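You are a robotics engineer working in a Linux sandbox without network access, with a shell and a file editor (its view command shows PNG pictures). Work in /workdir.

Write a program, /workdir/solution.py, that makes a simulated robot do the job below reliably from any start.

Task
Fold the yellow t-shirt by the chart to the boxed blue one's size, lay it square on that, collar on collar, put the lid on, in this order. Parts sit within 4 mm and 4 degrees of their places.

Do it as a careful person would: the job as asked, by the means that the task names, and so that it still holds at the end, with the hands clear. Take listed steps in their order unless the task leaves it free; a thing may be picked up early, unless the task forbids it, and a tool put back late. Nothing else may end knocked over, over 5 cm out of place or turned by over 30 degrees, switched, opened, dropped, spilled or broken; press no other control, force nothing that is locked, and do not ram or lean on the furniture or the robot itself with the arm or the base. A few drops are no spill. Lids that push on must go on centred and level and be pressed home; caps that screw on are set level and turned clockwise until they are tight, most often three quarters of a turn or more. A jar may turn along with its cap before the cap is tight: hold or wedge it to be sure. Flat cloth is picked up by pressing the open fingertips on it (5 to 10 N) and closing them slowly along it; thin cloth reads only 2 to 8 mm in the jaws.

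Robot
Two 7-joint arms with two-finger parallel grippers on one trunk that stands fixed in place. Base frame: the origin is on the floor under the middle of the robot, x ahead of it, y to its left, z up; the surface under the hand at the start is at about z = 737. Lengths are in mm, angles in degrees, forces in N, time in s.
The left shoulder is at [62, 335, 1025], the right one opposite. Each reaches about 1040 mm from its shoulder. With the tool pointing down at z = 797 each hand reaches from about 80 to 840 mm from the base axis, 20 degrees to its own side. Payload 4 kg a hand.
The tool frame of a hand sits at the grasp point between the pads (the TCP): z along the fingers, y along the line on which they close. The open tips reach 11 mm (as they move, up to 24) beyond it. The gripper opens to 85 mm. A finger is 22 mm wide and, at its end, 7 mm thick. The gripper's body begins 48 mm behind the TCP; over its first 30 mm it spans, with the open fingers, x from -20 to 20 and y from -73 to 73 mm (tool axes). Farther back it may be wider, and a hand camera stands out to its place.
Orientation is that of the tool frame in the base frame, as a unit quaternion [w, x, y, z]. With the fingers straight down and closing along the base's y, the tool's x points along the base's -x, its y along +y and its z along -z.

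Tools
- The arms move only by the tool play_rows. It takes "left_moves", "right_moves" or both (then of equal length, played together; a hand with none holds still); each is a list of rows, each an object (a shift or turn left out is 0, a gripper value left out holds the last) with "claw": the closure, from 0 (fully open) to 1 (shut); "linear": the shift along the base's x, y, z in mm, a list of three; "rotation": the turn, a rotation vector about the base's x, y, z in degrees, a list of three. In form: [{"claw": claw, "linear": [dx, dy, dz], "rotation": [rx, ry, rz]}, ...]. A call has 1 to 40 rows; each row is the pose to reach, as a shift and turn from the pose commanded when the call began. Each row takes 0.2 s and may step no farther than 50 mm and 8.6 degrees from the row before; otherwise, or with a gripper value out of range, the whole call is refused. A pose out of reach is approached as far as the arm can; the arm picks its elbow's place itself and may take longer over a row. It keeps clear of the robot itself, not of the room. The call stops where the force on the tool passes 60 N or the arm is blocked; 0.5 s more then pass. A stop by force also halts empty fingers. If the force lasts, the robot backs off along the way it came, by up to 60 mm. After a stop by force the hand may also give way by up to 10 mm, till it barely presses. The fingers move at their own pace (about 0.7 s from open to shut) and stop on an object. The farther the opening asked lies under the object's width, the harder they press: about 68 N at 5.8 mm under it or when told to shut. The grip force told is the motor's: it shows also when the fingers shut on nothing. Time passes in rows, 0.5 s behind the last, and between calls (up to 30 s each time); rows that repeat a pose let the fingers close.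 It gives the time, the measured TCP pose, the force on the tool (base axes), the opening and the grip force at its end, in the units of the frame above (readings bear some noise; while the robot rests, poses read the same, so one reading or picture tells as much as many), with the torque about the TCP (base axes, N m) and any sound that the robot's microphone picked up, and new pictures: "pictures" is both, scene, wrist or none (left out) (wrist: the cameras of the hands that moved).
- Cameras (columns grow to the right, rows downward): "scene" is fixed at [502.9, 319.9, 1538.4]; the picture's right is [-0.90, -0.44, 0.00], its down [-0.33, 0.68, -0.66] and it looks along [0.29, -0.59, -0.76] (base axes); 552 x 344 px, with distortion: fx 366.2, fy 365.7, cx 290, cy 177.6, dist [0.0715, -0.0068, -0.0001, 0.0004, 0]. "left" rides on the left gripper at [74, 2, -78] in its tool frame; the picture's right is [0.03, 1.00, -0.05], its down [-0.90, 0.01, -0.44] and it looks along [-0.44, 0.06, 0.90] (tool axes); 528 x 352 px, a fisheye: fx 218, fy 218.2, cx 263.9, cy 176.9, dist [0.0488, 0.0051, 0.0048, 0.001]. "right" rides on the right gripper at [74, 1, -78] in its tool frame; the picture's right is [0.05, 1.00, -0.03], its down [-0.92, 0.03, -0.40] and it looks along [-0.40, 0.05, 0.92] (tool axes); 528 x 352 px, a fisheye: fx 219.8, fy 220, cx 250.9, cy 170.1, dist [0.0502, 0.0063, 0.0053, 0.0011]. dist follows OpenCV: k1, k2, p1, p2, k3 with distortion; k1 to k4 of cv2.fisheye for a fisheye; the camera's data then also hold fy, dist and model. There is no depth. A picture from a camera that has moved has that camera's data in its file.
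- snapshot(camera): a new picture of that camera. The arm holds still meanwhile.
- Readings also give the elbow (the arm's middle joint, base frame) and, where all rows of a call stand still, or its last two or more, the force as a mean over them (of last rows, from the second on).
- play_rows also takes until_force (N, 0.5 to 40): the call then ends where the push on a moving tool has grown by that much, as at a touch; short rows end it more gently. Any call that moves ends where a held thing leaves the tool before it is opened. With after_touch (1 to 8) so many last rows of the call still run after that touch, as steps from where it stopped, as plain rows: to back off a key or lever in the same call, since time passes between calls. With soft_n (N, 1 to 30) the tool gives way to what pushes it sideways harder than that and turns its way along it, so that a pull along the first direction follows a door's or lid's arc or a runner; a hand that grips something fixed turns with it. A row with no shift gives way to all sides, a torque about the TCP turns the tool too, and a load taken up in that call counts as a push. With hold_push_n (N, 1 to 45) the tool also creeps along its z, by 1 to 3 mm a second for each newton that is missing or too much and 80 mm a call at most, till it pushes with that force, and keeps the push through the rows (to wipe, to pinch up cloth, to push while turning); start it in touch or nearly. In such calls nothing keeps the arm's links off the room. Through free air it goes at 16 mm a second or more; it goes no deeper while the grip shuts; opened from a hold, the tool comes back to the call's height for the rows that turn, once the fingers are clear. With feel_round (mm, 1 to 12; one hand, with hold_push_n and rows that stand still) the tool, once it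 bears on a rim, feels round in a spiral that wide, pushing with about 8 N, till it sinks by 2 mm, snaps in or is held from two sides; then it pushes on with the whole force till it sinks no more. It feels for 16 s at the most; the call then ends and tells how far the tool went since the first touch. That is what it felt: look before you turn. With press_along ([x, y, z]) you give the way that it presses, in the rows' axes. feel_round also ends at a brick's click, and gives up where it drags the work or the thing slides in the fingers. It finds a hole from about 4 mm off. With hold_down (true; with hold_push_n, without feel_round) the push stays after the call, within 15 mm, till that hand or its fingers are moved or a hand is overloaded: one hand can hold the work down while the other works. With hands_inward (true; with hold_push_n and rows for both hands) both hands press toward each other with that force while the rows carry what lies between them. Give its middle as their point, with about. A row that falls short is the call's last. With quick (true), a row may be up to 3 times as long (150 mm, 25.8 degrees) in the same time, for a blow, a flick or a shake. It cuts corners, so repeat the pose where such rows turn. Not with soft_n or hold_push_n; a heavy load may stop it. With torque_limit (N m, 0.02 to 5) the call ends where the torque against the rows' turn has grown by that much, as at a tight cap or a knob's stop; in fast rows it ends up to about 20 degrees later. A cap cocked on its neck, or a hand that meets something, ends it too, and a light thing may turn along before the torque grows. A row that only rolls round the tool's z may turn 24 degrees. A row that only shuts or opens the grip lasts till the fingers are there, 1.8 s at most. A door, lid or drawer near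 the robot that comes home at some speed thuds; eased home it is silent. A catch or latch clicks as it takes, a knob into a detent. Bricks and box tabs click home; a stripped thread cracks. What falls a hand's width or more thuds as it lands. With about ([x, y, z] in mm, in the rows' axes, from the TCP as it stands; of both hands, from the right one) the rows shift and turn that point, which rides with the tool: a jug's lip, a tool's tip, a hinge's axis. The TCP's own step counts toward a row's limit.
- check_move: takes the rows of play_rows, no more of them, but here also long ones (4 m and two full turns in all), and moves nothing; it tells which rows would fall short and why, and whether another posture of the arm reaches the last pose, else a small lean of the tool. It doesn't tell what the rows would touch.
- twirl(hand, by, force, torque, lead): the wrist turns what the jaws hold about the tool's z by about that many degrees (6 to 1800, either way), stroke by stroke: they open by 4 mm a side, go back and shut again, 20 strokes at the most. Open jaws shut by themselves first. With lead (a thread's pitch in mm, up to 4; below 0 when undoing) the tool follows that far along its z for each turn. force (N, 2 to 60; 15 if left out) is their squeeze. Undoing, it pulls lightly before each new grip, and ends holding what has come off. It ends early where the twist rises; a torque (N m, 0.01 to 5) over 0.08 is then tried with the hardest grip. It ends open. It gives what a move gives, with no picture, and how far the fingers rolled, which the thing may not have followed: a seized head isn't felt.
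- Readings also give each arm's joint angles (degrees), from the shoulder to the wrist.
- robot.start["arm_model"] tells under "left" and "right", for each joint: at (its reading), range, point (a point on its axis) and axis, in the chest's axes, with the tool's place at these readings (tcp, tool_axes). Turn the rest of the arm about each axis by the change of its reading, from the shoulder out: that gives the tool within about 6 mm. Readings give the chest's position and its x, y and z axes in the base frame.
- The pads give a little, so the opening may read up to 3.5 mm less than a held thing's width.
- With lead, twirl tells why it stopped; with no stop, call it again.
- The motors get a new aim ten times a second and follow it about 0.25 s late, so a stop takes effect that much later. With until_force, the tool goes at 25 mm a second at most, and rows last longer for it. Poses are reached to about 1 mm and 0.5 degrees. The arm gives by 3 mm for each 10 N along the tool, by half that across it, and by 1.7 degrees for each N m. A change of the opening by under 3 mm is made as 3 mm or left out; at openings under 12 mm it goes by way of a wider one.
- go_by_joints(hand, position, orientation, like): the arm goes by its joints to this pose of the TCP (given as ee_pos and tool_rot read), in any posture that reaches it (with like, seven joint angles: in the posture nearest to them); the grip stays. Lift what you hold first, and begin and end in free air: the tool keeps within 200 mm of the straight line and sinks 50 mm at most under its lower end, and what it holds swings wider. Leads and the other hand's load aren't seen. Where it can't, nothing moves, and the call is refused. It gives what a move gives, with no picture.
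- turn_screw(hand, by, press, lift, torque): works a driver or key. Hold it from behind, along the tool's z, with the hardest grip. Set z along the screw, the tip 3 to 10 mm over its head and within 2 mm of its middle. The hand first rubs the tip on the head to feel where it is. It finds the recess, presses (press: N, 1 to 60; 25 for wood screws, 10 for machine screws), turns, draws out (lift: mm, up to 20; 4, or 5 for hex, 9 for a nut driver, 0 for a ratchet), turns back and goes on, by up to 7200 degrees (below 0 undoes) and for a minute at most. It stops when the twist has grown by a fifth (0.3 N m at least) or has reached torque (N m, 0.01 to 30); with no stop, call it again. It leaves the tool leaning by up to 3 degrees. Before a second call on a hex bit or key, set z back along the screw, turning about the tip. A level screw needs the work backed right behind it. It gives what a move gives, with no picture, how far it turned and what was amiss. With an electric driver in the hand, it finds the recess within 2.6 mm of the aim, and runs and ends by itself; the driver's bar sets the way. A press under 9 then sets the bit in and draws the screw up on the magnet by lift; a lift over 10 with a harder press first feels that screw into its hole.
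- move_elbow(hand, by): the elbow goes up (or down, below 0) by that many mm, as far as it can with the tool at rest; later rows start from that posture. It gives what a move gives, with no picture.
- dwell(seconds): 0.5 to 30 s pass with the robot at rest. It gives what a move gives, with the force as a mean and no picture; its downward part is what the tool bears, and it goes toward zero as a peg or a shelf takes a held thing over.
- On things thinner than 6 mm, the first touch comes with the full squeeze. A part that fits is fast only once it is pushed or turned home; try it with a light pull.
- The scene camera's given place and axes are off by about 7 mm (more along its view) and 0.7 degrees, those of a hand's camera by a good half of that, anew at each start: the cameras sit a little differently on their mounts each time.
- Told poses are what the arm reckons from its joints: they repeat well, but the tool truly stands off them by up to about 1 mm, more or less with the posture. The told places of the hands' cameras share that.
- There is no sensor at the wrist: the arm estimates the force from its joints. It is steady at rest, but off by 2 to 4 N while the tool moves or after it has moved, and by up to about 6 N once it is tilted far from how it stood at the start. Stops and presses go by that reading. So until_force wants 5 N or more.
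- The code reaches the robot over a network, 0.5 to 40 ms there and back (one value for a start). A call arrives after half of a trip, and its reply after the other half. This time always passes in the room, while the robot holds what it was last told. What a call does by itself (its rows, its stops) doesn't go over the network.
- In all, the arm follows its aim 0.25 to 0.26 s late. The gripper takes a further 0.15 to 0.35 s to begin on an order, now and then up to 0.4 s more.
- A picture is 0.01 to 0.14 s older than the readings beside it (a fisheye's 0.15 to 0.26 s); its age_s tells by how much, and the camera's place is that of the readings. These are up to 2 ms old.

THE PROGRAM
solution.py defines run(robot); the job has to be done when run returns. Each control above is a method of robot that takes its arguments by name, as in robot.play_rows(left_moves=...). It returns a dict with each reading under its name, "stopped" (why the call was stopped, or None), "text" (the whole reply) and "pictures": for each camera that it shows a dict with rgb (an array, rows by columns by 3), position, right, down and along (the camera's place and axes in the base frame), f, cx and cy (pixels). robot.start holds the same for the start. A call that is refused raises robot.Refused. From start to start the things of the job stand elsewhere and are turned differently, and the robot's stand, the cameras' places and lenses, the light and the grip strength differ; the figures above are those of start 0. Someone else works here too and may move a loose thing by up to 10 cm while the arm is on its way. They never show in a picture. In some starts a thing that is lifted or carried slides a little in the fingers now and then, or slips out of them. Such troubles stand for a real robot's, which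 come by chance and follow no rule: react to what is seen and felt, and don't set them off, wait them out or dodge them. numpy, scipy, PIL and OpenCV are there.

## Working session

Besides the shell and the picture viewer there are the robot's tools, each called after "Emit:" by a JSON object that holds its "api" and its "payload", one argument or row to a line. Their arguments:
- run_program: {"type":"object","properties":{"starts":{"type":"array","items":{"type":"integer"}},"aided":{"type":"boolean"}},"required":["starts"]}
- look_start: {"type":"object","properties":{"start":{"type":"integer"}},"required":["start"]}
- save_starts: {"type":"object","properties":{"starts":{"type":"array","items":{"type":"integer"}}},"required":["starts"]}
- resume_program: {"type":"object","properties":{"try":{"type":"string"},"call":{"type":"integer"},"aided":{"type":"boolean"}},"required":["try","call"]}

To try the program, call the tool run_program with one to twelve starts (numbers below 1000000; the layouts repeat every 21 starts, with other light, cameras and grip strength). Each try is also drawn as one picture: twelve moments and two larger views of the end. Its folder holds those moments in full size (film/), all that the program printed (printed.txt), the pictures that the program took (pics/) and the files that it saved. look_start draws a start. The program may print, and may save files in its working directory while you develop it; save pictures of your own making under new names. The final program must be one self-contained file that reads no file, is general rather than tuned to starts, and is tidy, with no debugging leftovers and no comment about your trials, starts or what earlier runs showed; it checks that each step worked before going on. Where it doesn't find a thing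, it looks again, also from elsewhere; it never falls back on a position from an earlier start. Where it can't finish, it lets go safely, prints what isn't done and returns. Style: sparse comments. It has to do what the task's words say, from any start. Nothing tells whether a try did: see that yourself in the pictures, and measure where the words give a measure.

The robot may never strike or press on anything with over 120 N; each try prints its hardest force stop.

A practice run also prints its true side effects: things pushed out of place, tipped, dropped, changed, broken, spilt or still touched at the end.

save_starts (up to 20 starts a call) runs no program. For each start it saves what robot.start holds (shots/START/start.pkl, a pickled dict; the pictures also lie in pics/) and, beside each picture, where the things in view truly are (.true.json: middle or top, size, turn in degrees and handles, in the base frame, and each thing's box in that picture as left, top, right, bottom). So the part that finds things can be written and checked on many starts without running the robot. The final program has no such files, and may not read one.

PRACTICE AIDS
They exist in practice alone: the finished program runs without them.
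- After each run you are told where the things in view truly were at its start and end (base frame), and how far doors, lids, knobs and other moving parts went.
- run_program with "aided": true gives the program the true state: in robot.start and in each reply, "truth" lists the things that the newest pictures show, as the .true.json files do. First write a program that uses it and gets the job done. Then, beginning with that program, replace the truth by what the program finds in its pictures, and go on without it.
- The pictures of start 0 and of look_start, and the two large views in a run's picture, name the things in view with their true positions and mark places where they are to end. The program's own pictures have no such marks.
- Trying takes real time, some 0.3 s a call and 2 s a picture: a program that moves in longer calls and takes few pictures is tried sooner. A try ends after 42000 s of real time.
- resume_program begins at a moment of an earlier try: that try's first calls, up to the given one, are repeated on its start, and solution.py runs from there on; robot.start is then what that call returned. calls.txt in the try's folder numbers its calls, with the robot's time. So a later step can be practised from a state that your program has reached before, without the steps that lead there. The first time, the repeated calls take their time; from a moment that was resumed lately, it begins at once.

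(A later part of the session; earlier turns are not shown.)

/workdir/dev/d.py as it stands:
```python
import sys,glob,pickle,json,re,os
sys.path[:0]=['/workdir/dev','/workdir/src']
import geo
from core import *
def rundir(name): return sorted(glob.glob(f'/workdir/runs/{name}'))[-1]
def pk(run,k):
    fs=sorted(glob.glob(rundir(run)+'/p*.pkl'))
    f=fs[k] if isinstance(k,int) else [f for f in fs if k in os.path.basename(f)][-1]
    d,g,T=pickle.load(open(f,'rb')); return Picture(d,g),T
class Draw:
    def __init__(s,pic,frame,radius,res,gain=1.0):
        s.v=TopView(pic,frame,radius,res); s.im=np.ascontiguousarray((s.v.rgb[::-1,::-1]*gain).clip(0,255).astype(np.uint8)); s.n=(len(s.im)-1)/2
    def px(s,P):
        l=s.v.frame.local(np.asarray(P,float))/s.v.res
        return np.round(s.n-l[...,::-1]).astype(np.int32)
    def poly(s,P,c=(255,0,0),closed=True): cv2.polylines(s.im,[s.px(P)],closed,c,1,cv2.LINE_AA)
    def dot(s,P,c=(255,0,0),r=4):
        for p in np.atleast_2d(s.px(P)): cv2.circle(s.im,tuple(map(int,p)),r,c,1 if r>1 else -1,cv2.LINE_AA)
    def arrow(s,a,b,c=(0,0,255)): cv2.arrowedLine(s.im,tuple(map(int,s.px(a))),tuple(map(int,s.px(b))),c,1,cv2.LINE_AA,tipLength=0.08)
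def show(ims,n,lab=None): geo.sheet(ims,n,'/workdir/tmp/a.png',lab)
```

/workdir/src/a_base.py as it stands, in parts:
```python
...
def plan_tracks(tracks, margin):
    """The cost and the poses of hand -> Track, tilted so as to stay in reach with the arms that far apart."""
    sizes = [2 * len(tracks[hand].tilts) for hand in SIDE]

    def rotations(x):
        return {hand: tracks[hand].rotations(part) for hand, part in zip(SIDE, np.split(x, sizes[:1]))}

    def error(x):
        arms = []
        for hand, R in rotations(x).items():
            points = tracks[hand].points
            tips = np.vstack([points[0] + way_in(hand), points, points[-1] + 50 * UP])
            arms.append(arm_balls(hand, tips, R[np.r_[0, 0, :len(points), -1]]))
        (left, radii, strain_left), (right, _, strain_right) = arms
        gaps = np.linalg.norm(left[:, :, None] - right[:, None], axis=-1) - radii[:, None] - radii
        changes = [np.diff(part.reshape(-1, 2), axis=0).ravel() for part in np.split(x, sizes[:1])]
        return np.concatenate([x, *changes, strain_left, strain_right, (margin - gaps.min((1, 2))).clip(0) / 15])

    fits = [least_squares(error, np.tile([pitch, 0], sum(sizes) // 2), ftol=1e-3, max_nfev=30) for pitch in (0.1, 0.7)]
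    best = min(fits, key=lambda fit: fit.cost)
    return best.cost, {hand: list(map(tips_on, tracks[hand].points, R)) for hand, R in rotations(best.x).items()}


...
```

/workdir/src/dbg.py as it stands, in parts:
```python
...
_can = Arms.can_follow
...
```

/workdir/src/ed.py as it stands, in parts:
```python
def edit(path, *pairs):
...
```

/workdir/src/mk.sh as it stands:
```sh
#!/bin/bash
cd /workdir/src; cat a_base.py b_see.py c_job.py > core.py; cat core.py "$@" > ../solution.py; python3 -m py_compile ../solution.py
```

```bash
cd /workdir; cat src/b_see.py; cat src/dbg.py; cat dev/t_plan.py; cat dev/rep.py; cat src/ed.py; cat src/res.py
```

```text
# ---------------------------------------------------------------- pictures

class Picture:
    """A camera's picture and data; `clear` marks the pixels that its own gripper does not hide."""

    def __init__(self, data, gripper=None):
        self.data, self.rgb = data, np.asarray(data["rgb"], np.float32)
        self.position = np.array(data["position"], float)
        self.axes = np.array([data["right"], data["down"], data["along"]], float)
        self.clear = np.ones(self.rgb.shape[:2], np.uint8)
        if gripper:
            self.hide(*gripper)
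            rows, columns = np.indices(self.clear.shape)
            off_axis = np.hypot(rows - data["cy"], columns - data["cx"]) / self.clear.shape[1]
            # The dark grey gripper sets the white balance.
            grey = self.rgb[ndimage.binary_erosion(self.clear == 0, iterations=6) & (off_axis < 0.39)]
            grey = grey[grey.sum(1) <= np.median(grey.sum(1))].mean(0) + 6
            self.rgb = self.rgb * (grey.mean() / grey)
            self.clear[off_axis > 0.48] = 0

    def hide(self, p, R, opening):
        gap = opening / 2
        blocks = ((13, gap - 4, gap + 10, -24, tip_reach(opening)), (18, gap - 4, gap + 24, -42, -24),
                  (22, 0, 70, -70, -50))
        for half_x, y0, y1, z0, z1 in blocks:
            block = np.mgrid[-half_x:half_x:4j, y0:y1:4j, z0:z1:4j].reshape(3, -1).T
            for side in (1, -1):
                outline = cv2.convexHull(self.project(p + R.apply(block * (1, side, 1))).astype(np.int32))
                cv2.fillConvexPoly(self.clear, outline, 0)

    def project(self, points):
        x, y, z = np.moveaxis((points - self.position) @ self.axes.T, -1, 0)
        k = self.data["dist"]
        if self.data["model"] == "fisheye":
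            r = np.hypot(x, y) + 1e-9
            angle = np.arctan2(r, z)
            scale = angle * np.polyval([*k[::-1], 1], angle ** 2) / r
            x, y = x * scale, y * scale
        else:
            x, y = x / np.maximum(z, 1), y / np.maximum(z, 1)
            r2 = np.minimum(x * x + y * y, 4)
            scale = 1 + r2 * (k[0] + r2 * (k[1] + r2 * k[4]))
            x, y = (x * scale + 2 * k[2] * x * y + k[3] * (r2 + 2 * x * x),
                    y * scale + 2 * k[3] * x * y + k[2] * (r2 + 2 * y * y))
        return np.stack([self.data["f"] * x + self.data["cx"], self.data["fy"] * y + self.data["cy"]], -1)


class Colours:
    """What a picture shows at a 2D array of points, as log colour ratios."""

    def __init__(self, picture, points):
        pixels = np.clip(picture.project(points), -9, 9999).astype(np.float32)
        self.rgb = cv2.remap(picture.rgb, pixels, None, cv2.INTER_LINEAR)
        r, g, b = np.moveaxis(np.log(self.rgb + 10), -1, 0)
        self.light, self.blueness, self.pinkness = g, b - r, (np.minimum(r, b + 0.1) - g).clip(0)
        self.yellow = (np.minimum(r, g) - b > 0.3) & (r - g < 0.45) & (self.rgb[..., 1] > 35)
        self.pink = (self.pinkness > 0.15) & (self.rgb[..., 0] > 50)
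        self.seen = (cv2.remap(picture.clear, pixels, None, cv2.INTER_NEAREST) > 0) | self.yellow | self.pink


class TopView(Colours):
    """A picture redrawn as seen from above on a frame's plane; rows go along u, columns along v."""

    def __init__(self, picture, frame, radius, res):
        self.picture, self.frame, self.res = picture, frame, res
        steps = np.arange(-(radius // res), radius // res + 1) * res
        self.u, self.v = np.meshgrid(steps, steps, indexing="ij")
        self.points = frame(self.u, self.v)
        super().__init__(picture, self.points)

    def depth(self, mask):
        return ndimage.distance_transform_edt(mask) * self.res

    def blob(self, mask):
        """The largest patch of the mask, without holes."""
        labels, count = ndimage.label(ndimage.binary_opening(ndimage.binary_closing(mask, iterations=2), iterations=2))
        if not count:
            return labels > 0
        return ndimage.binary_fill_holes(labels == 1 + np.bincount(labels.ravel())[1:].argmax())

    def match(self, image, shape, yaws):
        """Where the pattern shape(u, v) best fits the image."""
        best = -np.inf, None
        for yaw in yaws:
            kernel = shape(*np.moveaxis(Frame(self.frame.origin, yaw).local(self.points), -1, 0)).astype(np.float32)
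            margin = min(min(i.min(), len(kernel) - 1 - i.max()) for i in np.nonzero(kernel))
            kernel = kernel[margin:len(kernel) - margin, margin:len(kernel) - margin] / kernel[kernel > 0].sum()
            score = cv2.filter2D(image.astype(np.float32), -1, kernel, borderType=cv2.BORDER_CONSTANT)
            if score.max() > best[0]:
                best = score.max(), Frame(self.points.reshape(-1, 3)[score.argmax()], yaw)
        return best[1]


# Half of a flat t-shirt's outline, from the middle of the hem: hem corner, armpit, cuff, cuff, collar.
HALF_SHIRT = np.array([(0, 136), (209, 136), (192, 174), (268, 219), (361, 46)], float)
SHIRT = np.vstack([HALF_SHIRT, (350, 0), HALF_SHIRT[::-1] * (1, -1)])
SHIRT_MARKS = np.array([HALF_SHIRT[0], 0.3 * HALF_SHIRT[2] + 0.7 * HALF_SHIRT[3], HALF_SHIRT[4]])
SHIRT_MIDDLE = 180.0


def along_outline(corners, step=2.0):
    sides = zip(corners, np.roll(corners, -1, 0))
    return np.vstack([np.linspace(a, b, int(np.linalg.norm(b - a) / step) + 1, endpoint=False) for a, b in sides])


def inside(corners, u, v):
    result = np.zeros(np.shape(u), bool)
    for (u0, v0), (u1, v1) in zip(corners, np.roll(corners, -1, 0)):
        if v0 != v1:
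            result ^= ((v0 > v) != (v1 > v)) & (u < u0 + (v - v0) * (u1 - u0) / (v1 - v0))
    return result


class Cloth:
    """The yellow cloth as one picture shows it."""

    def __init__(self, picture, frame, radius=380):
        self.picture = picture
        self.view = view = TopView(picture, frame, radius, 2.0)
        self.mask = view.blob(view.yellow)
        self.area = self.mask.sum() * view.res ** 2
        border = self.mask & ~ndimage.binary_erosion(self.mask)
        in_sight = border & ndimage.binary_erosion(view.seen, iterations=2)
        self.whole = in_sight.sum() > 0.9 * border.sum()
        self.points, self.outline = view.points[self.mask], view.points[in_sight]

    def gap(self, points):
        """How far each point lies from the cloth."""
        return cKDTree(self.points[:, :2]).query(points[..., :2])[0]

    def room(self, points):
        """How far each point lies from the box and the lid."""
        pink = self.view.points[ndimage.binary_opening(self.view.pink)]
        return np.minimum(cKDTree(pink[:, :2]).query(points[..., :2])[0], 300)

    def has_moved(self, picture):
        points = Cloth(picture, self.view.frame).points
        rays = picture.position - points
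        gaps = self.gap(np.array([points + height * rays / rays[:, 2:] for height in (-10, 0, 10, 20, 30)]))
        return (gaps.min(0) > 12).sum() > 200

    def fit_shirt(self, expected=None):
        """The frame at the hem's middle and the scale of the flat shirt that fits most of the outline."""
        guesses = [expected] if expected else []
        view = TopView(self.picture, self.view.frame, 420, 7.0)
        evidence = view.yellow - 0.2 * view.seen
        for first in range(-80, 80, 20):
            middle = view.match(evidence, lambda u, v: inside(SHIRT, u + SHIRT_MIDDLE, v), range(first, first + 20, 5))
            guesses.append(middle.moved(-SHIRT_MIDDLE))
        model, outline = cKDTree(along_outline(SHIRT, 1.0)), self.outline[::3]

        def error(x, guess):
            return np.r_[model.query(guess.moved(*x[:3]).local(outline) / (1 + x[3] / 100))[0], [x[3] / 3] * 20]

        fits = []
        for guess in guesses:
            x = np.zeros(4)
            for spread in (12, 6, 3):
                fit = least_squares(error, x, args=(guess,), loss="arctan", f_scale=spread, x_scale=10, max_nfev=30)
                x = fit.x
            fits.append((fit.cost - len(outline) * (guess is expected), guess.moved(*x[:3]), 1 + x[3] / 100))
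        return min(fits, key=lambda fit: fit[0])[1:]

    def fit_rectangle(self):
        return fit_rectangle(self.outline, self.view.frame.yaw)


def beyond(frame, size, points):
    """How far each point lies outside a rectangle."""
    return (np.abs(frame.local(points)) - np.asarray(size) / 2).max(-1)


def fit_rectangle(outline, yaw):
    """The frame, turned near yaw, and the length and width of the rectangle that fits an outline."""
    centre, _, angle = cv2.minAreaRect(outline[:, :2].astype(np.float32))
    guess = Frame(at(centre, outline[0, 2]), yaw + wrap(angle - yaw, 90))
    x = np.r_[0, 0, 0, np.ptp(guess.local(outline), axis=0) - 6]
    x = least_squares(lambda x: beyond(guess.moved(*x[:3]), x[3:], outline), x, loss="cauchy", f_scale=4).x
    return guess.moved(*x[:3]), x[3:] + 2


def fit_edges(picture, frame, size, spots):
    """Fit the four lines of a rectangle's sides to where pink begins on the way outward.

    Returns the frame, the size and the share of the spots along the sides that agree."""
    spots, size = np.r_[-spots, spots], np.array(size, float)
    for reach in (18, 6, 4):
        across = np.arange(-reach - 4, reach + 4.1, 0.5)
        rows, offsets = [], []
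        for k in range(4):
            side, half = frame.moved(turn=90 * k), size[k % 2] / 2
            strips = [Colours(picture, side(*np.meshgrid(half + across, spots + d))) for d in (-3, -1, 1, 3)]
            pinkness = np.mean([strip.pinkness for strip in strips], 0)
            step = ndimage.gaussian_filter1d(pinkness, 2.5, axis=1, order=1)[:, 8:-8]
            for spot, line, seen in zip(spots, step, strips[1].seen):
                i = line.argmax()
                if line[i] > 0.005 and seen[i + 2:i + 15].all():
                    rows.append([*heading(90 * k)[:2], -np.radians(spot), (1 - k % 2) / 2, k % 2 / 2])
                    offsets.append(across[i + 8])
        if len(rows) < len(spots):
            return frame, size, 0.0
        rows = np.array(rows)
        fit = least_squares(lambda x: np.r_[rows @ x - offsets, x / 100], np.zeros(5), loss="soft_l1", f_scale=0.5)
        frame, size = frame.moved(*fit.x[:3]), size + fit.x[3:]
    return frame, size, (np.abs(fit.fun[:-5]) < 1.5).sum() / (4 * len(spots))


def search(view, evidence, shape):
    """The rough frame of a pattern that is symmetric in u and v."""
    coarse = TopView(view.picture, view.frame, 480, 6.0)
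    evidence = cv2.resize(evidence.astype(np.float32), coarse.u.shape, interpolation=cv2.INTER_AREA)
    return coarse.match(evidence, lambda u, v: shape(np.abs(u), np.abs(v)), range(-90, 90, 4))


def lengthwise(frame, size, yaw):
    """The frame turned along the longer side, the way nearer to yaw."""
    return Frame(frame.origin, yaw + wrap(frame.yaw + 90 * np.argmax(size) - yaw, 180))


def find_box(picture, frame):
    """The frame of the box's rim, or None."""
    def rim(u, v):
        out = np.maximum(u - 103, v - 91)
        return (1 - (out / 11) ** 2).clip(0) - 0.2 * (out < -15)

    view = TopView(picture, frame, 482, 2.0)
    ridge = ndimage.white_tophat(ndimage.gaussian_filter(view.pinkness, 0.7), 7) * (view.rgb[..., 0] > 40)
    guess = search(view, ((ridge - 0.04) / 0.08).clip(0, 1), rim)
    box, size, support = fit_edges(picture, guess, BOX_INSIDE, np.arange(16, 73, 8))
    if support > 0.55 and np.abs(np.sort(size)[::-1] / BOX_INSIDE - 1).max() < 0.16:
        return lengthwise(box, size, frame.yaw)
    return None


def fit_ribbon(picture, guess):
    cross, widths, support = fit_edges(picture, guess, (16, 16), np.arange(40, 89, 6))
    return cross if support > 0.4 and np.abs(widths - 16).max() < 6 else None


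def find_lid(picture, frame):
    """The frame of the ribbon's cross on the lid, or None."""
    def top(u, v):
        out, ribbon = np.maximum(u - 110, v - 98), np.minimum(u, v) < 8
        return (out < 0) * (1 - 5.0 * ribbon)

    view = TopView(picture, frame, 482, 2.0)
    lid = fit_ribbon(picture, search(view, view.pink, top))
    if not lid:
        return None
    strip = np.meshgrid(np.arange(30.0, 150), (-60, -40, -20, 20, 40, 60))
    runs = [np.cumprod(Colours(picture, lid.moved(turn=90 * k)(*strip)).pink.mean(0) > 0.4).sum() for k in range(4)]
    return lengthwise(lid, np.minimum(runs[:2], runs[2:]), frame.yaw)


def find_pile(picture, box):
    """The blue shirt's frame, with u toward its collar, and its size; None if the box shows none."""
    view = TopView(picture, box.moved(height=PILE_HEIGHT - RIM_HEIGHT - 5), 120, 1.5)
    within = beyond(view.frame, (204, 180), view.points) < 0
    blueness = ndimage.gaussian_filter(view.blueness, 1)
    paper, blue = np.percentile(blueness[within], (12, 65))
    if blue - paper < 0.12:
        return None
    mask = view.blob(within & (blueness > (paper + blue) / 2))
    pile, size = fit_rectangle(view.points[mask & ~ndimage.binary_erosion(mask)], box.yaw)
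    u, v = np.moveaxis(pile.local(view.points), -1, 0)
    seams = ndimage.black_tophat(ndimage.gaussian_filter(view.light, 1), 15)
    far, near = (seams[(view.depth(mask) > 12) & (np.abs(v) < 45) & (s * u > 30)].mean() for s in (1, -1))
    return pile.moved(turn=180 * (near > 1.3 * far)), size


def find_edge(picture, frame):
    """A frame on the table's near edge, with u onto the table; looked for on the robot's side of the given frame."""
    best = 0.0, None
    across, along = np.meshgrid(np.arange(-220.0, 60), np.arange(-300.0, 301, 4))
    for turn in np.arange(-14, 14.1, 0.5):
        colours = Colours(picture, frame.moved(turn=turn)(across, along))
        bare = ndimage.binary_erosion(colours.seen & ~colours.yellow & ~colours.pink, np.ones((3, 17)))
        step = ndimage.gaussian_filter1d(colours.blueness, 2, axis=1, order=1)
        score = (np.tanh(step / 0.04) * bare).sum(0) / (bare.sum(0) + 30)
        if score.max() > best[0]:
            best = score.max(), frame.moved(turn=turn).moved(across[0, score.argmax()])
    return best[1] if best[0] > 0.15 else None



# ---- development only
import time as _time, pickle as _pickle, json as _json
_T0 = _time.time(); _LOG = open("log.txt", "w"); TRUTH = {}; _N = [0]
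def log(*a):
    import re
    print(re.sub(r"(\.\d\d)\d+", r"\1", " ".join(map(str, a))).replace("array", ""), file=_LOG, flush=True)
_call, _move, _picture = Arms.call, Arms.move, Arms.picture
def _c(self, name, **k):
    r = _call(self, name, **k); _N[0] += 1
    for t in r.get("truth", []) or []: TRUTH[t["name"].split()[0]] = t
    if name == "go_by_joints": log(f"#{_N[0]} JUMP", k["hand"], np.round(k["like"]), r[k["hand"] + "_joint angles"])
    if name == "snapshot" and r.get("truth"): log(f"#{_N[0]} snap {k}", [list(t.values())[1:] for t in r["truth"] if t["name"].startswith("yellow")], [(t["centre"], t["yaw"], t["tilt"]) for t in r["truth"] if "tilt" in t])
    return r
def _m(self, paths, step=45.0, **k):
    import sys
    s = _move(self, paths, step, **k); f = sys._getframe(1)
    if f.f_code.co_name == "go": f = f.f_back
    log(f"#{_N[0]} [{_time.time()-_T0:.0f}s t={self.now['t']:.1f}] {f.f_code.co_name}:{f.f_lineno} stop={s}")
    if s and "force on the tool changed" not in s: log("   TEXT", [l for l in self.now["text"].splitlines() if "row" in l or "reach" in l or "left the" in l])
    for h in paths: log("      ", h, self.pose(h)[0], "F", self.now[h + "_ft_force"], "o", self.opening(h), self.now[h + "_gripper_force"], "q", np.round(self.now[h + "_joint angles"]).astype(int))
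    return s
def _p(self, camera, reply):
    gripper = (*self.pose(camera), self.opening(camera)) if camera in SIDE else None
    r = _picture(self, camera, reply)
    _pickle.dump((r.data, gripper, dict(TRUTH)), open(f"p{_N[0]:03d}_{camera}.pkl", "wb"))
    return r
Arms.call, Arms.move, Arms.picture = _c, _m, _p

def tilt_of(R):
    y, r, p = (R * Rot.from_euler("x", 180, degrees=True)).as_euler("ZXY", degrees=True); return round(-p), round(r)
_can = Arms.can_follow
def _cf(self, paths):
    ok = _can(self, paths); _N[0] += 1; log(f"#{_N[0]} can", ok); return ok
Arms.can_follow = _cf
np.set_printoptions(precision=1, suppress=True, linewidth=200, legacy="1.25")
Frame.__repr__ = lambda f: f"F({f.origin}, {f.yaw:.1f})"
def _trace(owner, name):
    get, put = (owner.__getitem__, owner.__setitem__) if isinstance(owner, dict) else (lambda n: getattr(owner, n), lambda n, v: setattr(owner, n, v))
    fn = get(name)
    def w(*a, **k):
        if owner is Job:
            log(f"#{_N[0]} >>> {name}")
            plain = lambda v: ("F", v.origin, v.yaw) if isinstance(v, Frame) else v
            _pickle.dump(({n: plain(v) for n, v in vars(a[0]).items() if n not in ("arms", "first", "lid_grip")}, a[0].arms.camera_error), open(f"state{_N[0]:03d}.pk", "wb"))
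        try: r = fn(*a, **k)
        except Exception:
            import traceback; log("EXC", traceback.format_exc()); raise
        log(f"#{_N[0]} === {name} ->", r); return r
    put(name, w)
for _n in "find_box find_lid find_pile find_edge fit_ribbon".split(): _trace(globals(), _n)
for _n in "fit_shirt fit_rectangle has_moved".split(): _trace(Cloth, _n)
for _n in "survey calibrate spread stroke fold_side fold_hem slide pick_up clamp lay_in square_up grip_lid carry_lid put_lid_on".split():
    if hasattr(Job, _n): _trace(Job, _n)
from d import *
import time
def tilt_of(R):
    y, r, p = (R * Rot.from_euler("x", 180, degrees=True)).as_euler("ZXY", degrees=True); return round(-p), round(r)
def gap(poses):
    b=[arm_balls(h,np.array([tips_of(*p) for p in poses[h]]),Rot.concatenate([p[1] for p in poses[h]])) for h in SIDE]
    g=np.linalg.norm(b[0][0][:,:,None]-b[1][0][:,None],axis=-1)-b[0][1][:,None]-b[0][1]
    return round(g.min()), round(max(b[0][2].max(),b[1][2].max()),1)
for s in range(21):
    T=[t for f in glob.glob(f'/workdir/shots/{s}/pics/*.true.json') for t in (lambda j: j if isinstance(j,list) else j.get('things',[]))(json.load(open(f))) if t['name'].startswith('yellow')][0]
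    c=np.array(T['centre']); n=np.array(T['neck']); yaw=azimuth(n-c); shirt=Frame(at(n,n[2]-2),yaw).moved(-345)
    for side in (1,-1,0):
        t=time.time()
        if side:
            tilts, give = [(0, 0), (0, 0), (0, 16 * side), (0, 34 * side)], [(40, 0), (40, 15), (40, 30), (40, 30)]
            far,near=(Track(fold_path(shirt(u,side*v),-side*shirt.v,v-79,20*(side>0),5,10+u/33),yaw,tilts,give) for u,v in ((266,181),(36,109)))
            opts=[{h:far,o:near} for h,o in OTHER.items()]
        else:
            hem=shirt
            opts=[{hand: Track(fold_path(hem(28, sd * 50), hem.u, 170 - 28, 190 - less, 18, 20), hem.yaw + 90 * sd, [(-12, 0), (-16, 0), (-16, 0), (-16, 34 * sd)], [(40, 0), (40, 40), (40, 40), (40, 30)]) for hand, sd in SIDE.items()} for less in (75, 40, 0)]
        P=[plan_tracks(o,50) for o in opts]; i=int(np.argmin([p[0] for p in P])); poses=P[i][1]
        print(s,round(yaw),side,i,[round(float(p[0]),1) for p in P],gap(poses),{h:[tilt_of(path[k][1]) for k in (0,5,10,15)] for h,path in poses.items()},round(time.time()-t,1))
from d import *
# rep.py RUNGLOB : summary per run and a sheet (strip, packet, result in the box)
np.set_printoptions(precision=0,suppress=True,linewidth=200)
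ims=[];lab=[]
nums=lambda l:[float(x) for x in re.findall(r'-?\d+\.\d*',l)]
for run in sorted(glob.glob(f'/workdir/runs/{sys.argv[1]}'),key=lambda r:int(r.split('start')[-1])):
    L=open(run+'/log.txt').read().splitlines(); s=run.split('start')[-1]; name=os.path.basename(run)
    cnt=lambda k:sum(k in l for l in L)
    print('==',s,'strokes',cnt('>>> stroke'),'pinch',cnt('] pinch:'),'turn',cnt('] turn_over'),'slides',cnt('>>> slide'),'clamps',cnt('>>> clamp'),'lidgrips',cnt('>>> grip_lid'),'moved',cnt('has_moved -> True'),'|',' | '.join(l[:70] for l in L if re.match('reach|RESULT|inhand|SEAT|EXC|hang',l)), [l for l in L if l.startswith('LID')][-1:])
    for l in L:
        if 'stop=' in l and 'stop=None' not in l and 'changed by as much' not in l: print('     ',l[:170])
    last=None; got={}
    for l in L:
        m=re.match(r'#(\d+) === fit_rectangle',l)
        if m: last=(int(m.group(1)),nums(l))
        if l.startswith('hem pinch'): got['strip']=last
        if '>>> clamp' in l: got['packet']=last
        if l.startswith('RESULT'): got['box']=last
    print('      ',{k:v[1][4:6] for k,v in got.items()})
    for k,r in (('strip',195),('packet',125),('box',125)):
        if k in got:
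            pic,T=pk(name,f'p{got[k][0]:03d}_'); v=got[k][1]
            im=Draw(pic,Frame(v[:3],v[3]),r,r/130,1.1).im
            if k=='box' and 'baby' in T and 'folded' in T:
                F=Frame(T['baby']['centre'],v[3]+wrap(T['baby']['yaw']-v[3],90)); Y=T['yellow']
                print('       truth in box: mid',F.local(np.array(Y['centre'])),'corners',F.local(np.array(Y['corners'])).ravel(),'neck',F.local(np.array(Y['neck'])),'hem',F.local(np.array(Y['own_corners'][:2])).ravel(),'top',Y['top_z']-T['baby']['foot_top_z'][0],'blue',F.local(np.array(T['folded']['centre'])))
        else: im=np.zeros((261,261,3),np.uint8)
        ims.append(cv2.resize(im,(261,261))); lab.append(s)
show(ims,6,lab)
def edit(path, *pairs):
    s = open('/workdir/src/' + path).read()
    for a, b in zip(pairs[::2], pairs[1::2]):
        if isinstance(a, tuple):
            i = s.index(a[0]); j = s.index(a[1], i) if a[1] else len(s); s = s[:i] + b + s[j:]
        else:
            assert s.count(a) == 1, (s.count(a), a); s = s.replace(a, b)
    open('/workdir/src/' + path, 'w').write(s)

def restore(robot, name):
    """Job with the state of the run whose calls match this moment."""
    import glob
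    for run in sorted(glob.glob(f"/workdir/runs/{name}")):
        for line in open(run + "/calls.txt"):
            n, t = line.split()[:2]
            f = f"{run}/state{int(n):03d}.pk"
            if abs(float(t) - robot.start["t"]) < 0.11 and glob.glob(f):
                g = glob.glob(f"{run}/p{int(n):03d}_right.pkl")
                if g and np.linalg.norm(_pickle.load(open(g[0], "rb"))[1][0] - robot.start["right_ee_pos"]) > 3: continue
                job = Job.__new__(Job); job.arms = Arms(robot)
                state, job.arms.camera_error = _pickle.load(open(f, "rb"))
                for k, v in state.items():
                    setattr(job, k, Frame(*v[1:]) if isinstance(v, tuple) and isinstance(v[0], str) else v)
                log("restored", f); job.source = run
                return job
    raise SystemExit("no state")

def watch(job, label):
    job.arms.picture("left", job.arms.call("snapshot", camera="left")); Y = TRUTH["yellow"]; F = job.pile
    P = np.array([tips_of(*job.arms.pose("right")), Y["centre"], Y["neck"]] + Y["own_corners"][:2])
    log("WATCH", _N[0], label, np.c_[F.local(P), P[:, 2] - F.origin[2]].round().tolist())
```

```bash
cd /workdir/src; cat > /tmp/e.py <<'E'
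import sys; sys.path.insert(0,'/workdir/src')
from ed import edit
edit('a_base.py', '''    fits = [least_squares(error, np.tile([pitch, 0], sum(sizes) // 2), ftol=1e-3, max_nfev=30) for pitch in (0.1, 0.7)]
    best = min(fits, key=lambda fit: fit.cost)
''','''    guesses = [np.repeat(pitches, sizes) * np.resize([1, 0], sum(sizes)) for pitches in ((0, 0), (0.4, 1.1), (1.1, 0.4))]
    best = min((least_squares(error, x, ftol=1e-3, max_nfev=30) for x in guesses), key=lambda fit: fit.cost)
''')
edit('dbg.py','ok = _can(self, paths); _N[0] += 1; log','ok = _can(self, paths); log')
E
python3 /tmp/e.py; ./mk.sh dbg.py; cd ../dev; time python3 t_plan.py; nproc; free -g
```

```text
0 -1 1 0 [2.3, 194.0] (45, np.float64(0.4)) {'left': [(16, 0), (14, -4), (13, -3), (19, -1)], 'right': [(27, 0), (17, 1), (13, 15), (15, 22)]} 0.7
0 -1 -1 1 [24.3, 3.6] (44, np.float64(0.2)) {'left': [(16, 0), (7, -2), (2, -24), (0, -51)], 'right': [(13, 0), (10, 5), (17, 9), (23, 17)]} 0.6
0 -1 0 2 [2.8, 2.0, 1.2] (50, np.float64(0.0)) {'left': [(-14, 0), (-16, 1), (-19, -8), (-25, 7)], 'right': [(-14, 0), (-15, 0), (-21, 9), (-31, -8)]} 1.2
1 -12 1 0 [4.4, 60.7] (45, np.float64(0.6)) {'left': [(22, 0), (19, -6), (19, -10), (21, -15)], 'right': [(34, 0), (23, 2), (17, 13), (20, 15)]} 0.7
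1 -12 -1 1 [49.6, 1.8] (47, np.float64(0.2)) {'left': [(5, 0), (3, -1), (4, -17), (7, -38)], 'right': [(1, 0), (3, 3), (9, 2), (17, 5)]} 0.6
1 -12 0 2 [2.6, 1.8, 1.2] (50, np.float64(0.1)) {'left': [(-15, 0), (-17, -2), (-19, -13), (-24, -1)], 'right': [(-13, 0), (-13, -3), (-18, 3), (-25, -19)]} 1.2
2 -15 1 0 [3.5, 537.7] (44, np.float64(0.5)) {'left': [(29, 0), (22, -9), (15, -2), (15, 1)], 'right': [(34, 0), (18, 12), (7, 25), (3, 33)]} 0.9
2 -15 -1 1 [8.2, 3.1] (46, np.float64(0.1)) {'left': [(1, 0), (2, -1), (6, -19), (11, -41)], 'right': [(4, 0), (6, 5), (13, 10), (22, 17)]} 0.6
2 -15 0 2 [2.3, 1.6, 1.0] (50, np.float64(0.0)) {'left': [(-14, 0), (-17, -4), (-16, -13), (-15, 1)], 'right': [(-14, 0), (-16, 1), (-21, 4), (-30, -19)]} 1.2
3 -32 1 1 [15.3, 0.7] (49, np.float64(0.1)) {'left': [(24, 0), (16, -1), (9, 13), (8, 29)], 'right': [(17, 0), (16, 4), (7, 18), (4, 33)]} 0.6
3 -32 -1 1 [122.1, 0.3] (50, np.float64(0.0)) {'left': [(6, 0), (5, 0), (4, -15), (6, -33)], 'right': [(1, 0), (2, 1), (6, -10), (14, -20)]} 0.7
3 -32 0 2 [3.7, 3.0, 2.3] (50, np.float64(0.1)) {'left': [(-19, 0), (-20, -8), (-18, -23), (-18, -17)], 'right': [(-10, 0), (-6, -7), (-11, -4), (-14, -29)]} 1.3
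4 5 1 0 [0.8, 362.8] (48, np.float64(0.2)) {'left': [(7, 0), (4, -1), (5, 7), (11, 15)], 'right': [(21, 0), (18, 3), (9, 18), (4, 36)]} 0.9
4 5 -1 0 [2.3, 5.0] (46, np.float64(0.7)) {'left': [(24, 0), (19, -6), (9, -20), (4, -34)], 'right': [(32, 0), (25, 1), (16, -11), (19, -23)]} 0.7
4 5 0 2 [2.4, 1.7, 1.0] (50, np.float64(0.1)) {'left': [(-13, 0), (-15, 5), (-17, -2), (-20, 18)], 'right': [(-14, 0), (-17, 3), (-23, 11), (-35, -5)]} 1.0
5 -7 1 0 [2.1, 223.1] (46, np.float64(0.4)) {'left': [(15, 0), (15, -4), (12, -1), (15, 0)], 'right': [(30, 0), (22, 2), (13, 17), (8, 28)]} 0.8
5 -7 -1 1 [13.1, 2.9] (45, np.float64(0.2)) {'left': [(2, 0), (2, -1), (3, -21), (4, -46)], 'right': [(6, 0), (7, 5), (13, 8), (20, 15)]} 0.7
5 -7 0 2 [2.2, 1.5, 0.9] (50, np.float64(0.0)) {'left': [(-15, 0), (-16, 2), (-18, -8), (-22, 7)], 'right': [(-13, 0), (-14, -1), (-20, 5), (-30, -15)]} 1.2
6 -2 1 0 [1.6, 181.2] (46, np.float64(0.3)) {'left': [(13, 0), (13, -3), (10, 1), (16, 4)], 'right': [(26, 0), (17, 2), (11, 17), (8, 30)]} 0.8
6 -2 -1 1 [10.8, 3.5] (44, np.float64(0.2)) {'left': [(11, 0), (5, -2), (2, -23), (1, -50)], 'right': [(11, 0), (9, 5), (16, 10), (22, 17)]} 0.5
6 -2 0 2 [2.4, 1.6, 0.9] (50, np.float64(0.0)) {'left': [(-14, 0), (-16, 2), (-18, -7), (-23, 10)], 'right': [(-14, 0), (-16, 0), (-21, 8), (-32, -11)]} 1.1
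7 -39 1 1 [31.4, 0.5] (49, np.float64(0.1)) {'left': [(20, 0), (15, -1), (9, 13), (11, 29)], 'right': [(15, 0), (14, 3), (7, 17), (3, 32)]} 0.6
7 -39 -1 1 [191.3, 0.3] (52, np.float64(0.0)) {'left': [(10, 0), (9, 0), (5, -15), (6, -33)], 'right': [(1, 0), (2, 1), (5, -10), (13, -21)]} 0.8
7 -39 0 2 [4.7, 3.9, 3.1] (49, np.float64(0.1)) {'left': [(-19, 0), (-20, -11), (-17, -27), (-14, -24)], 'right': [(-10, 0), (-6, -7), (-11, -3), (-14, -29)]} 1.2
8 -6 1 0 [2.0, 189.3] (45, np.float64(0.4)) {'left': [(15, 0), (14, -4), (11, -1), (15, 0)], 'right': [(28, 0), (19, 2), (12, 16), (8, 27)]} 0.9
8 -6 -1 1 [14.4, 2.7] (45, np.float64(0.2)) {'left': [(4, 0), (2, -1), (2, -21), (3, -45)], 'right': [(5, 0), (6, 4), (12, 7), (19, 13)]} 0.7
8 -6 0 2 [2.1, 1.4, 0.8] (50, np.float64(0.1)) {'left': [(-15, 0), (-16, 2), (-18, -8), (-22, 8)], 'right': [(-13, 0), (-14, -1), (-19, 5), (-29, -16)]} 1.3
9 -12 1 0 [3.7, 113.6] (45, np.float64(0.5)) {'left': [(20, 0), (18, -6), (17, -8), (19, -10)], 'right': [(35, 0), (26, 3), (17, 16), (16, 20)]} 0.6
9 -12 -1 1 [25.8, 2.1] (47, np.float64(0.1)) {'left': [(1, 0), (2, -1), (4, -18), (7, -40)], 'right': [(2, 0), (4, 4), (10, 4), (18, 8)]} 0.8
9 -12 0 2 [2.4, 1.6, 1.0] (50, np.float64(0.0)) {'left': [(-15, 0), (-17, -2), (-18, -12), (-22, 1)], 'right': [(-13, 0), (-14, -1), (-19, 3), (-26, -19)]} 1.2
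10 1 1 0 [1.1, 220.1] (48, np.float64(0.3)) {'left': [(12, 0), (9, -3), (7, 3), (14, 8)], 'right': [(21, 0), (13, 1), (8, 17), (6, 31)]} 1.0
10 1 -1 1 [8.4, 4.8] (46, np.float64(0.6)) {'left': [(14, 0), (8, 2), (12, -3), (19, -3)], 'right': [(12, 0), (10, 5), (17, 10), (21, 20)]} 0.6
10 1 0 2 [2.3, 1.5, 0.9] (50, np.float64(0.1)) {'left': [(-14, 0), (-15, 5), (-18, -4), (-23, 14)], 'right': [(-14, 0), (-15, 0), (-21, 8), (-32, -9)]} 1.2
11 -35 1 1 [22.7, 1.4] (48, np.float64(0.5)) {'left': [(29, 0), (20, -1), (11, 13), (9, 29)], 'right': [(23, 0), (19, 6), (9, 19), (4, 34)]} 0.6
11 -35 -1 1 [137.5, 0.5] (50, np.float64(0.0)) {'left': [(8, 0), (7, 0), (5, -14), (8, -31)], 'right': [(1, 0), (3, 1), (6, -9), (16, -17)]} 0.6
11 -35 0 2 [4.3, 3.5, 2.8] (50, np.float64(0.1)) {'left': [(-18, 0), (-19, -11), (-17, -26), (-15, -22)], 'right': [(-10, 0), (-7, -6), (-12, -3), (-14, -29)]} 1.2
12 -1 1 0 [2.1, 321.8] (46, np.float64(0.4)) {'left': [(16, 0), (16, -4), (14, -1), (18, 3)], 'right': [(31, 0), (22, 2), (15, 18), (14, 28)]} 0.8
12 -1 -1 1 [12.5, 4.5] (44, np.float64(0.2)) {'left': [(15, 0), (7, -2), (4, -26), (3, -53)], 'right': [(17, 0), (14, 6), (20, 14), (26, 23)]} 0.7
12 -1 0 2 [3.1, 2.2, 1.4] (50, np.float64(0.0)) {'left': [(-14, 0), (-16, 0), (-18, -10), (-23, 6)], 'right': [(-14, 0), (-17, 3), (-23, 11), (-35, -5)]} 1.2
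13 -14 1 0 [6.4, 51.6] (44, np.float64(0.7)) {'left': [(29, 0), (24, -8), (24, -15), (26, -22)], 'right': [(38, 0), (27, 3), (21, 12), (26, 10)]} 0.6
13 -14 -1 1 [97.8, 1.7] (47, np.float64(0.2)) {'left': [(7, 0), (5, -1), (5, -18), (9, -40)], 'right': [(2, 0), (4, 3), (10, 1), (18, 4)]} 0.7
13 -14 0 2 [3.2, 2.4, 1.6] (50, np.float64(0.1)) {'left': [(-15, 0), (-17, -5), (-19, -17), (-23, -7)], 'right': [(-13, 0), (-13, -2), (-18, 3), (-26, -18)]} 1.3
14 -4 1 0 [1.8, 171.3] (46, np.float64(0.4)) {'left': [(15, 0), (13, -4), (11, -1), (16, 1)], 'right': [(26, 0), (16, 1), (11, 16), (9, 27)]} 0.7
14 -4 -1 1 [14.4, 2.8] (45, np.float64(0.2)) {'left': [(8, 0), (4, -2), (2, -21), (1, -47)], 'right': [(7, 0), (7, 4), (13, 7), (20, 13)]} 0.6
14 -4 0 2 [2.1, 1.4, 0.8] (50, np.float64(0.1)) {'left': [(-14, 0), (-16, 3), (-18, -7), (-23, 9)], 'right': [(-14, 0), (-14, -1), (-20, 6), (-30, -14)]} 1.2
15 -1 1 0 [1.0, 347.2] (47, np.float64(0.3)) {'left': [(10, 0), (9, -2), (7, 4), (11, 10)], 'right': [(24, 0), (17, 2), (9, 18), (4, 34)]} 1.0
15 -1 -1 0 [3.8, 3.9] (44, np.float64(1.0)) {'left': [(23, 0), (15, -10), (5, -24), (8, -39)], 'right': [(35, 0), (21, 5), (13, -8), (17, -23)]} 0.8
15 -1 0 2 [2.1, 1.4, 0.8] (50, np.float64(0.1)) {'left': [(-14, 0), (-16, 4), (-18, -4), (-21, 14)], 'right': [(-14, 0), (-16, 1), (-22, 8), (-34, -11)]} 1.4
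16 -6 1 0 [2.2, 123.0] (45, np.float64(0.4)) {'left': [(15, 0), (14, -4), (12, -3), (16, -2)], 'right': [(27, 0), (17, 2), (11, 15), (10, 24)]} 0.7
16 -6 -1 1 [18.8, 2.4] (45, np.float64(0.1)) {'left': [(6, 0), (3, -1), (2, -20), (2, -44)], 'right': [(4, 0), (5, 4), (11, 5), (18, 10)]} 0.7
16 -6 0 2 [2.1, 1.4, 0.8] (50, np.float64(0.1)) {'left': [(-15, 0), (-16, 2), (-19, -8), (-24, 8)], 'right': [(-13, 0), (-14, -2), (-19, 4), (-28, -16)]} 1.4
17 -16 1 0 [6.1, 78.7] (45, np.float64(0.6)) {'left': [(26, 0), (25, -7), (24, -15), (25, -21)], 'right': [(42, 0), (34, 1), (26, 11), (25, 13)]} 0.6
17 -16 -1 1 [56.1, 1.8] (47, np.float64(0.1)) {'left': [(2, 0), (3, -1), (6, -17), (11, -37)], 'right': [(2, 0), (4, 3), (10, 2), (18, 5)]} 0.8
17 -16 0 2 [3.1, 2.3, 1.5] (50, np.float64(0.0)) {'left': [(-15, 0), (-17, -5), (-18, -17), (-21, -7)], 'right': [(-13, 0), (-13, -2), (-18, 3), (-25, -19)]} 1.3
18 -14 1 0 [4.9, 71.6] (45, np.float64(0.6)) {'left': [(26, 0), (23, -6), (21, -9), (22, -16)], 'right': [(36, 0), (25, 2), (18, 15), (21, 15)]} 0.7
18 -14 -1 1 [44.7, 1.8] (47, np.float64(0.1)) {'left': [(2, 0), (2, -1), (4, -17), (8, -38)], 'right': [(2, 0), (4, 3), (9, 2), (17, 5)]} 0.8
18 -14 0 2 [2.6, 1.9, 1.2] (50, np.float64(0.1)) {'left': [(-15, 0), (-17, -3), (-19, -15), (-22, -3)], 'right': [(-13, 0), (-13, -2), (-18, 3), (-25, -20)]} 1.3
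19 -34 1 1 [20.0, 0.4] (49, np.float64(0.1)) {'left': [(19, 0), (15, -1), (9, 13), (9, 29)], 'right': [(14, 0), (13, 3), (6, 16), (3, 32)]} 0.8
19 -34 -1 1 [156.2, 0.3] (53, np.float64(0.0)) {'left': [(8, 0), (6, 0), (4, -15), (5, -33)], 'right': [(1, 0), (2, 1), (5, -10), (12, -21)]} 0.8
19 -34 0 2 [4.0, 3.3, 2.6] (49, np.float64(0.1)) {'left': [(-19, 0), (-21, -9), (-18, -24), (-17, -19)], 'right': [(-9, 0), (-5, -8), (-11, -4), (-13, -29)]} 1.4
20 -30 1 1 [14.2, 0.5] (49, np.float64(0.1)) {'left': [(22, 0), (17, -1), (10, 13), (10, 29)], 'right': [(15, 0), (14, 3), (7, 17), (3, 32)]} 0.7
20 -30 -1 1 [148.3, 0.3] (53, np.float64(0.0)) {'left': [(8, 0), (7, 0), (5, -15), (6, -34)], 'right': [(1, 0), (2, 1), (5, -10), (13, -20)]} 0.8
20 -30 0 2 [3.6, 2.9, 2.3] (50, np.float64(0.1)) {'left': [(-18, 0), (-19, -8), (-18, -22), (-20, -16)], 'right': [(-10, 0), (-7, -8), (-12, -4), (-14, -29)]} 1.4
2
               total        used        free      shared  buff/cache   available
Mem:               3           0           3           0           0           3
Swap:              0           0           0
real	0m56.677s
user	0m56.821s
sys	0m0.044s
```

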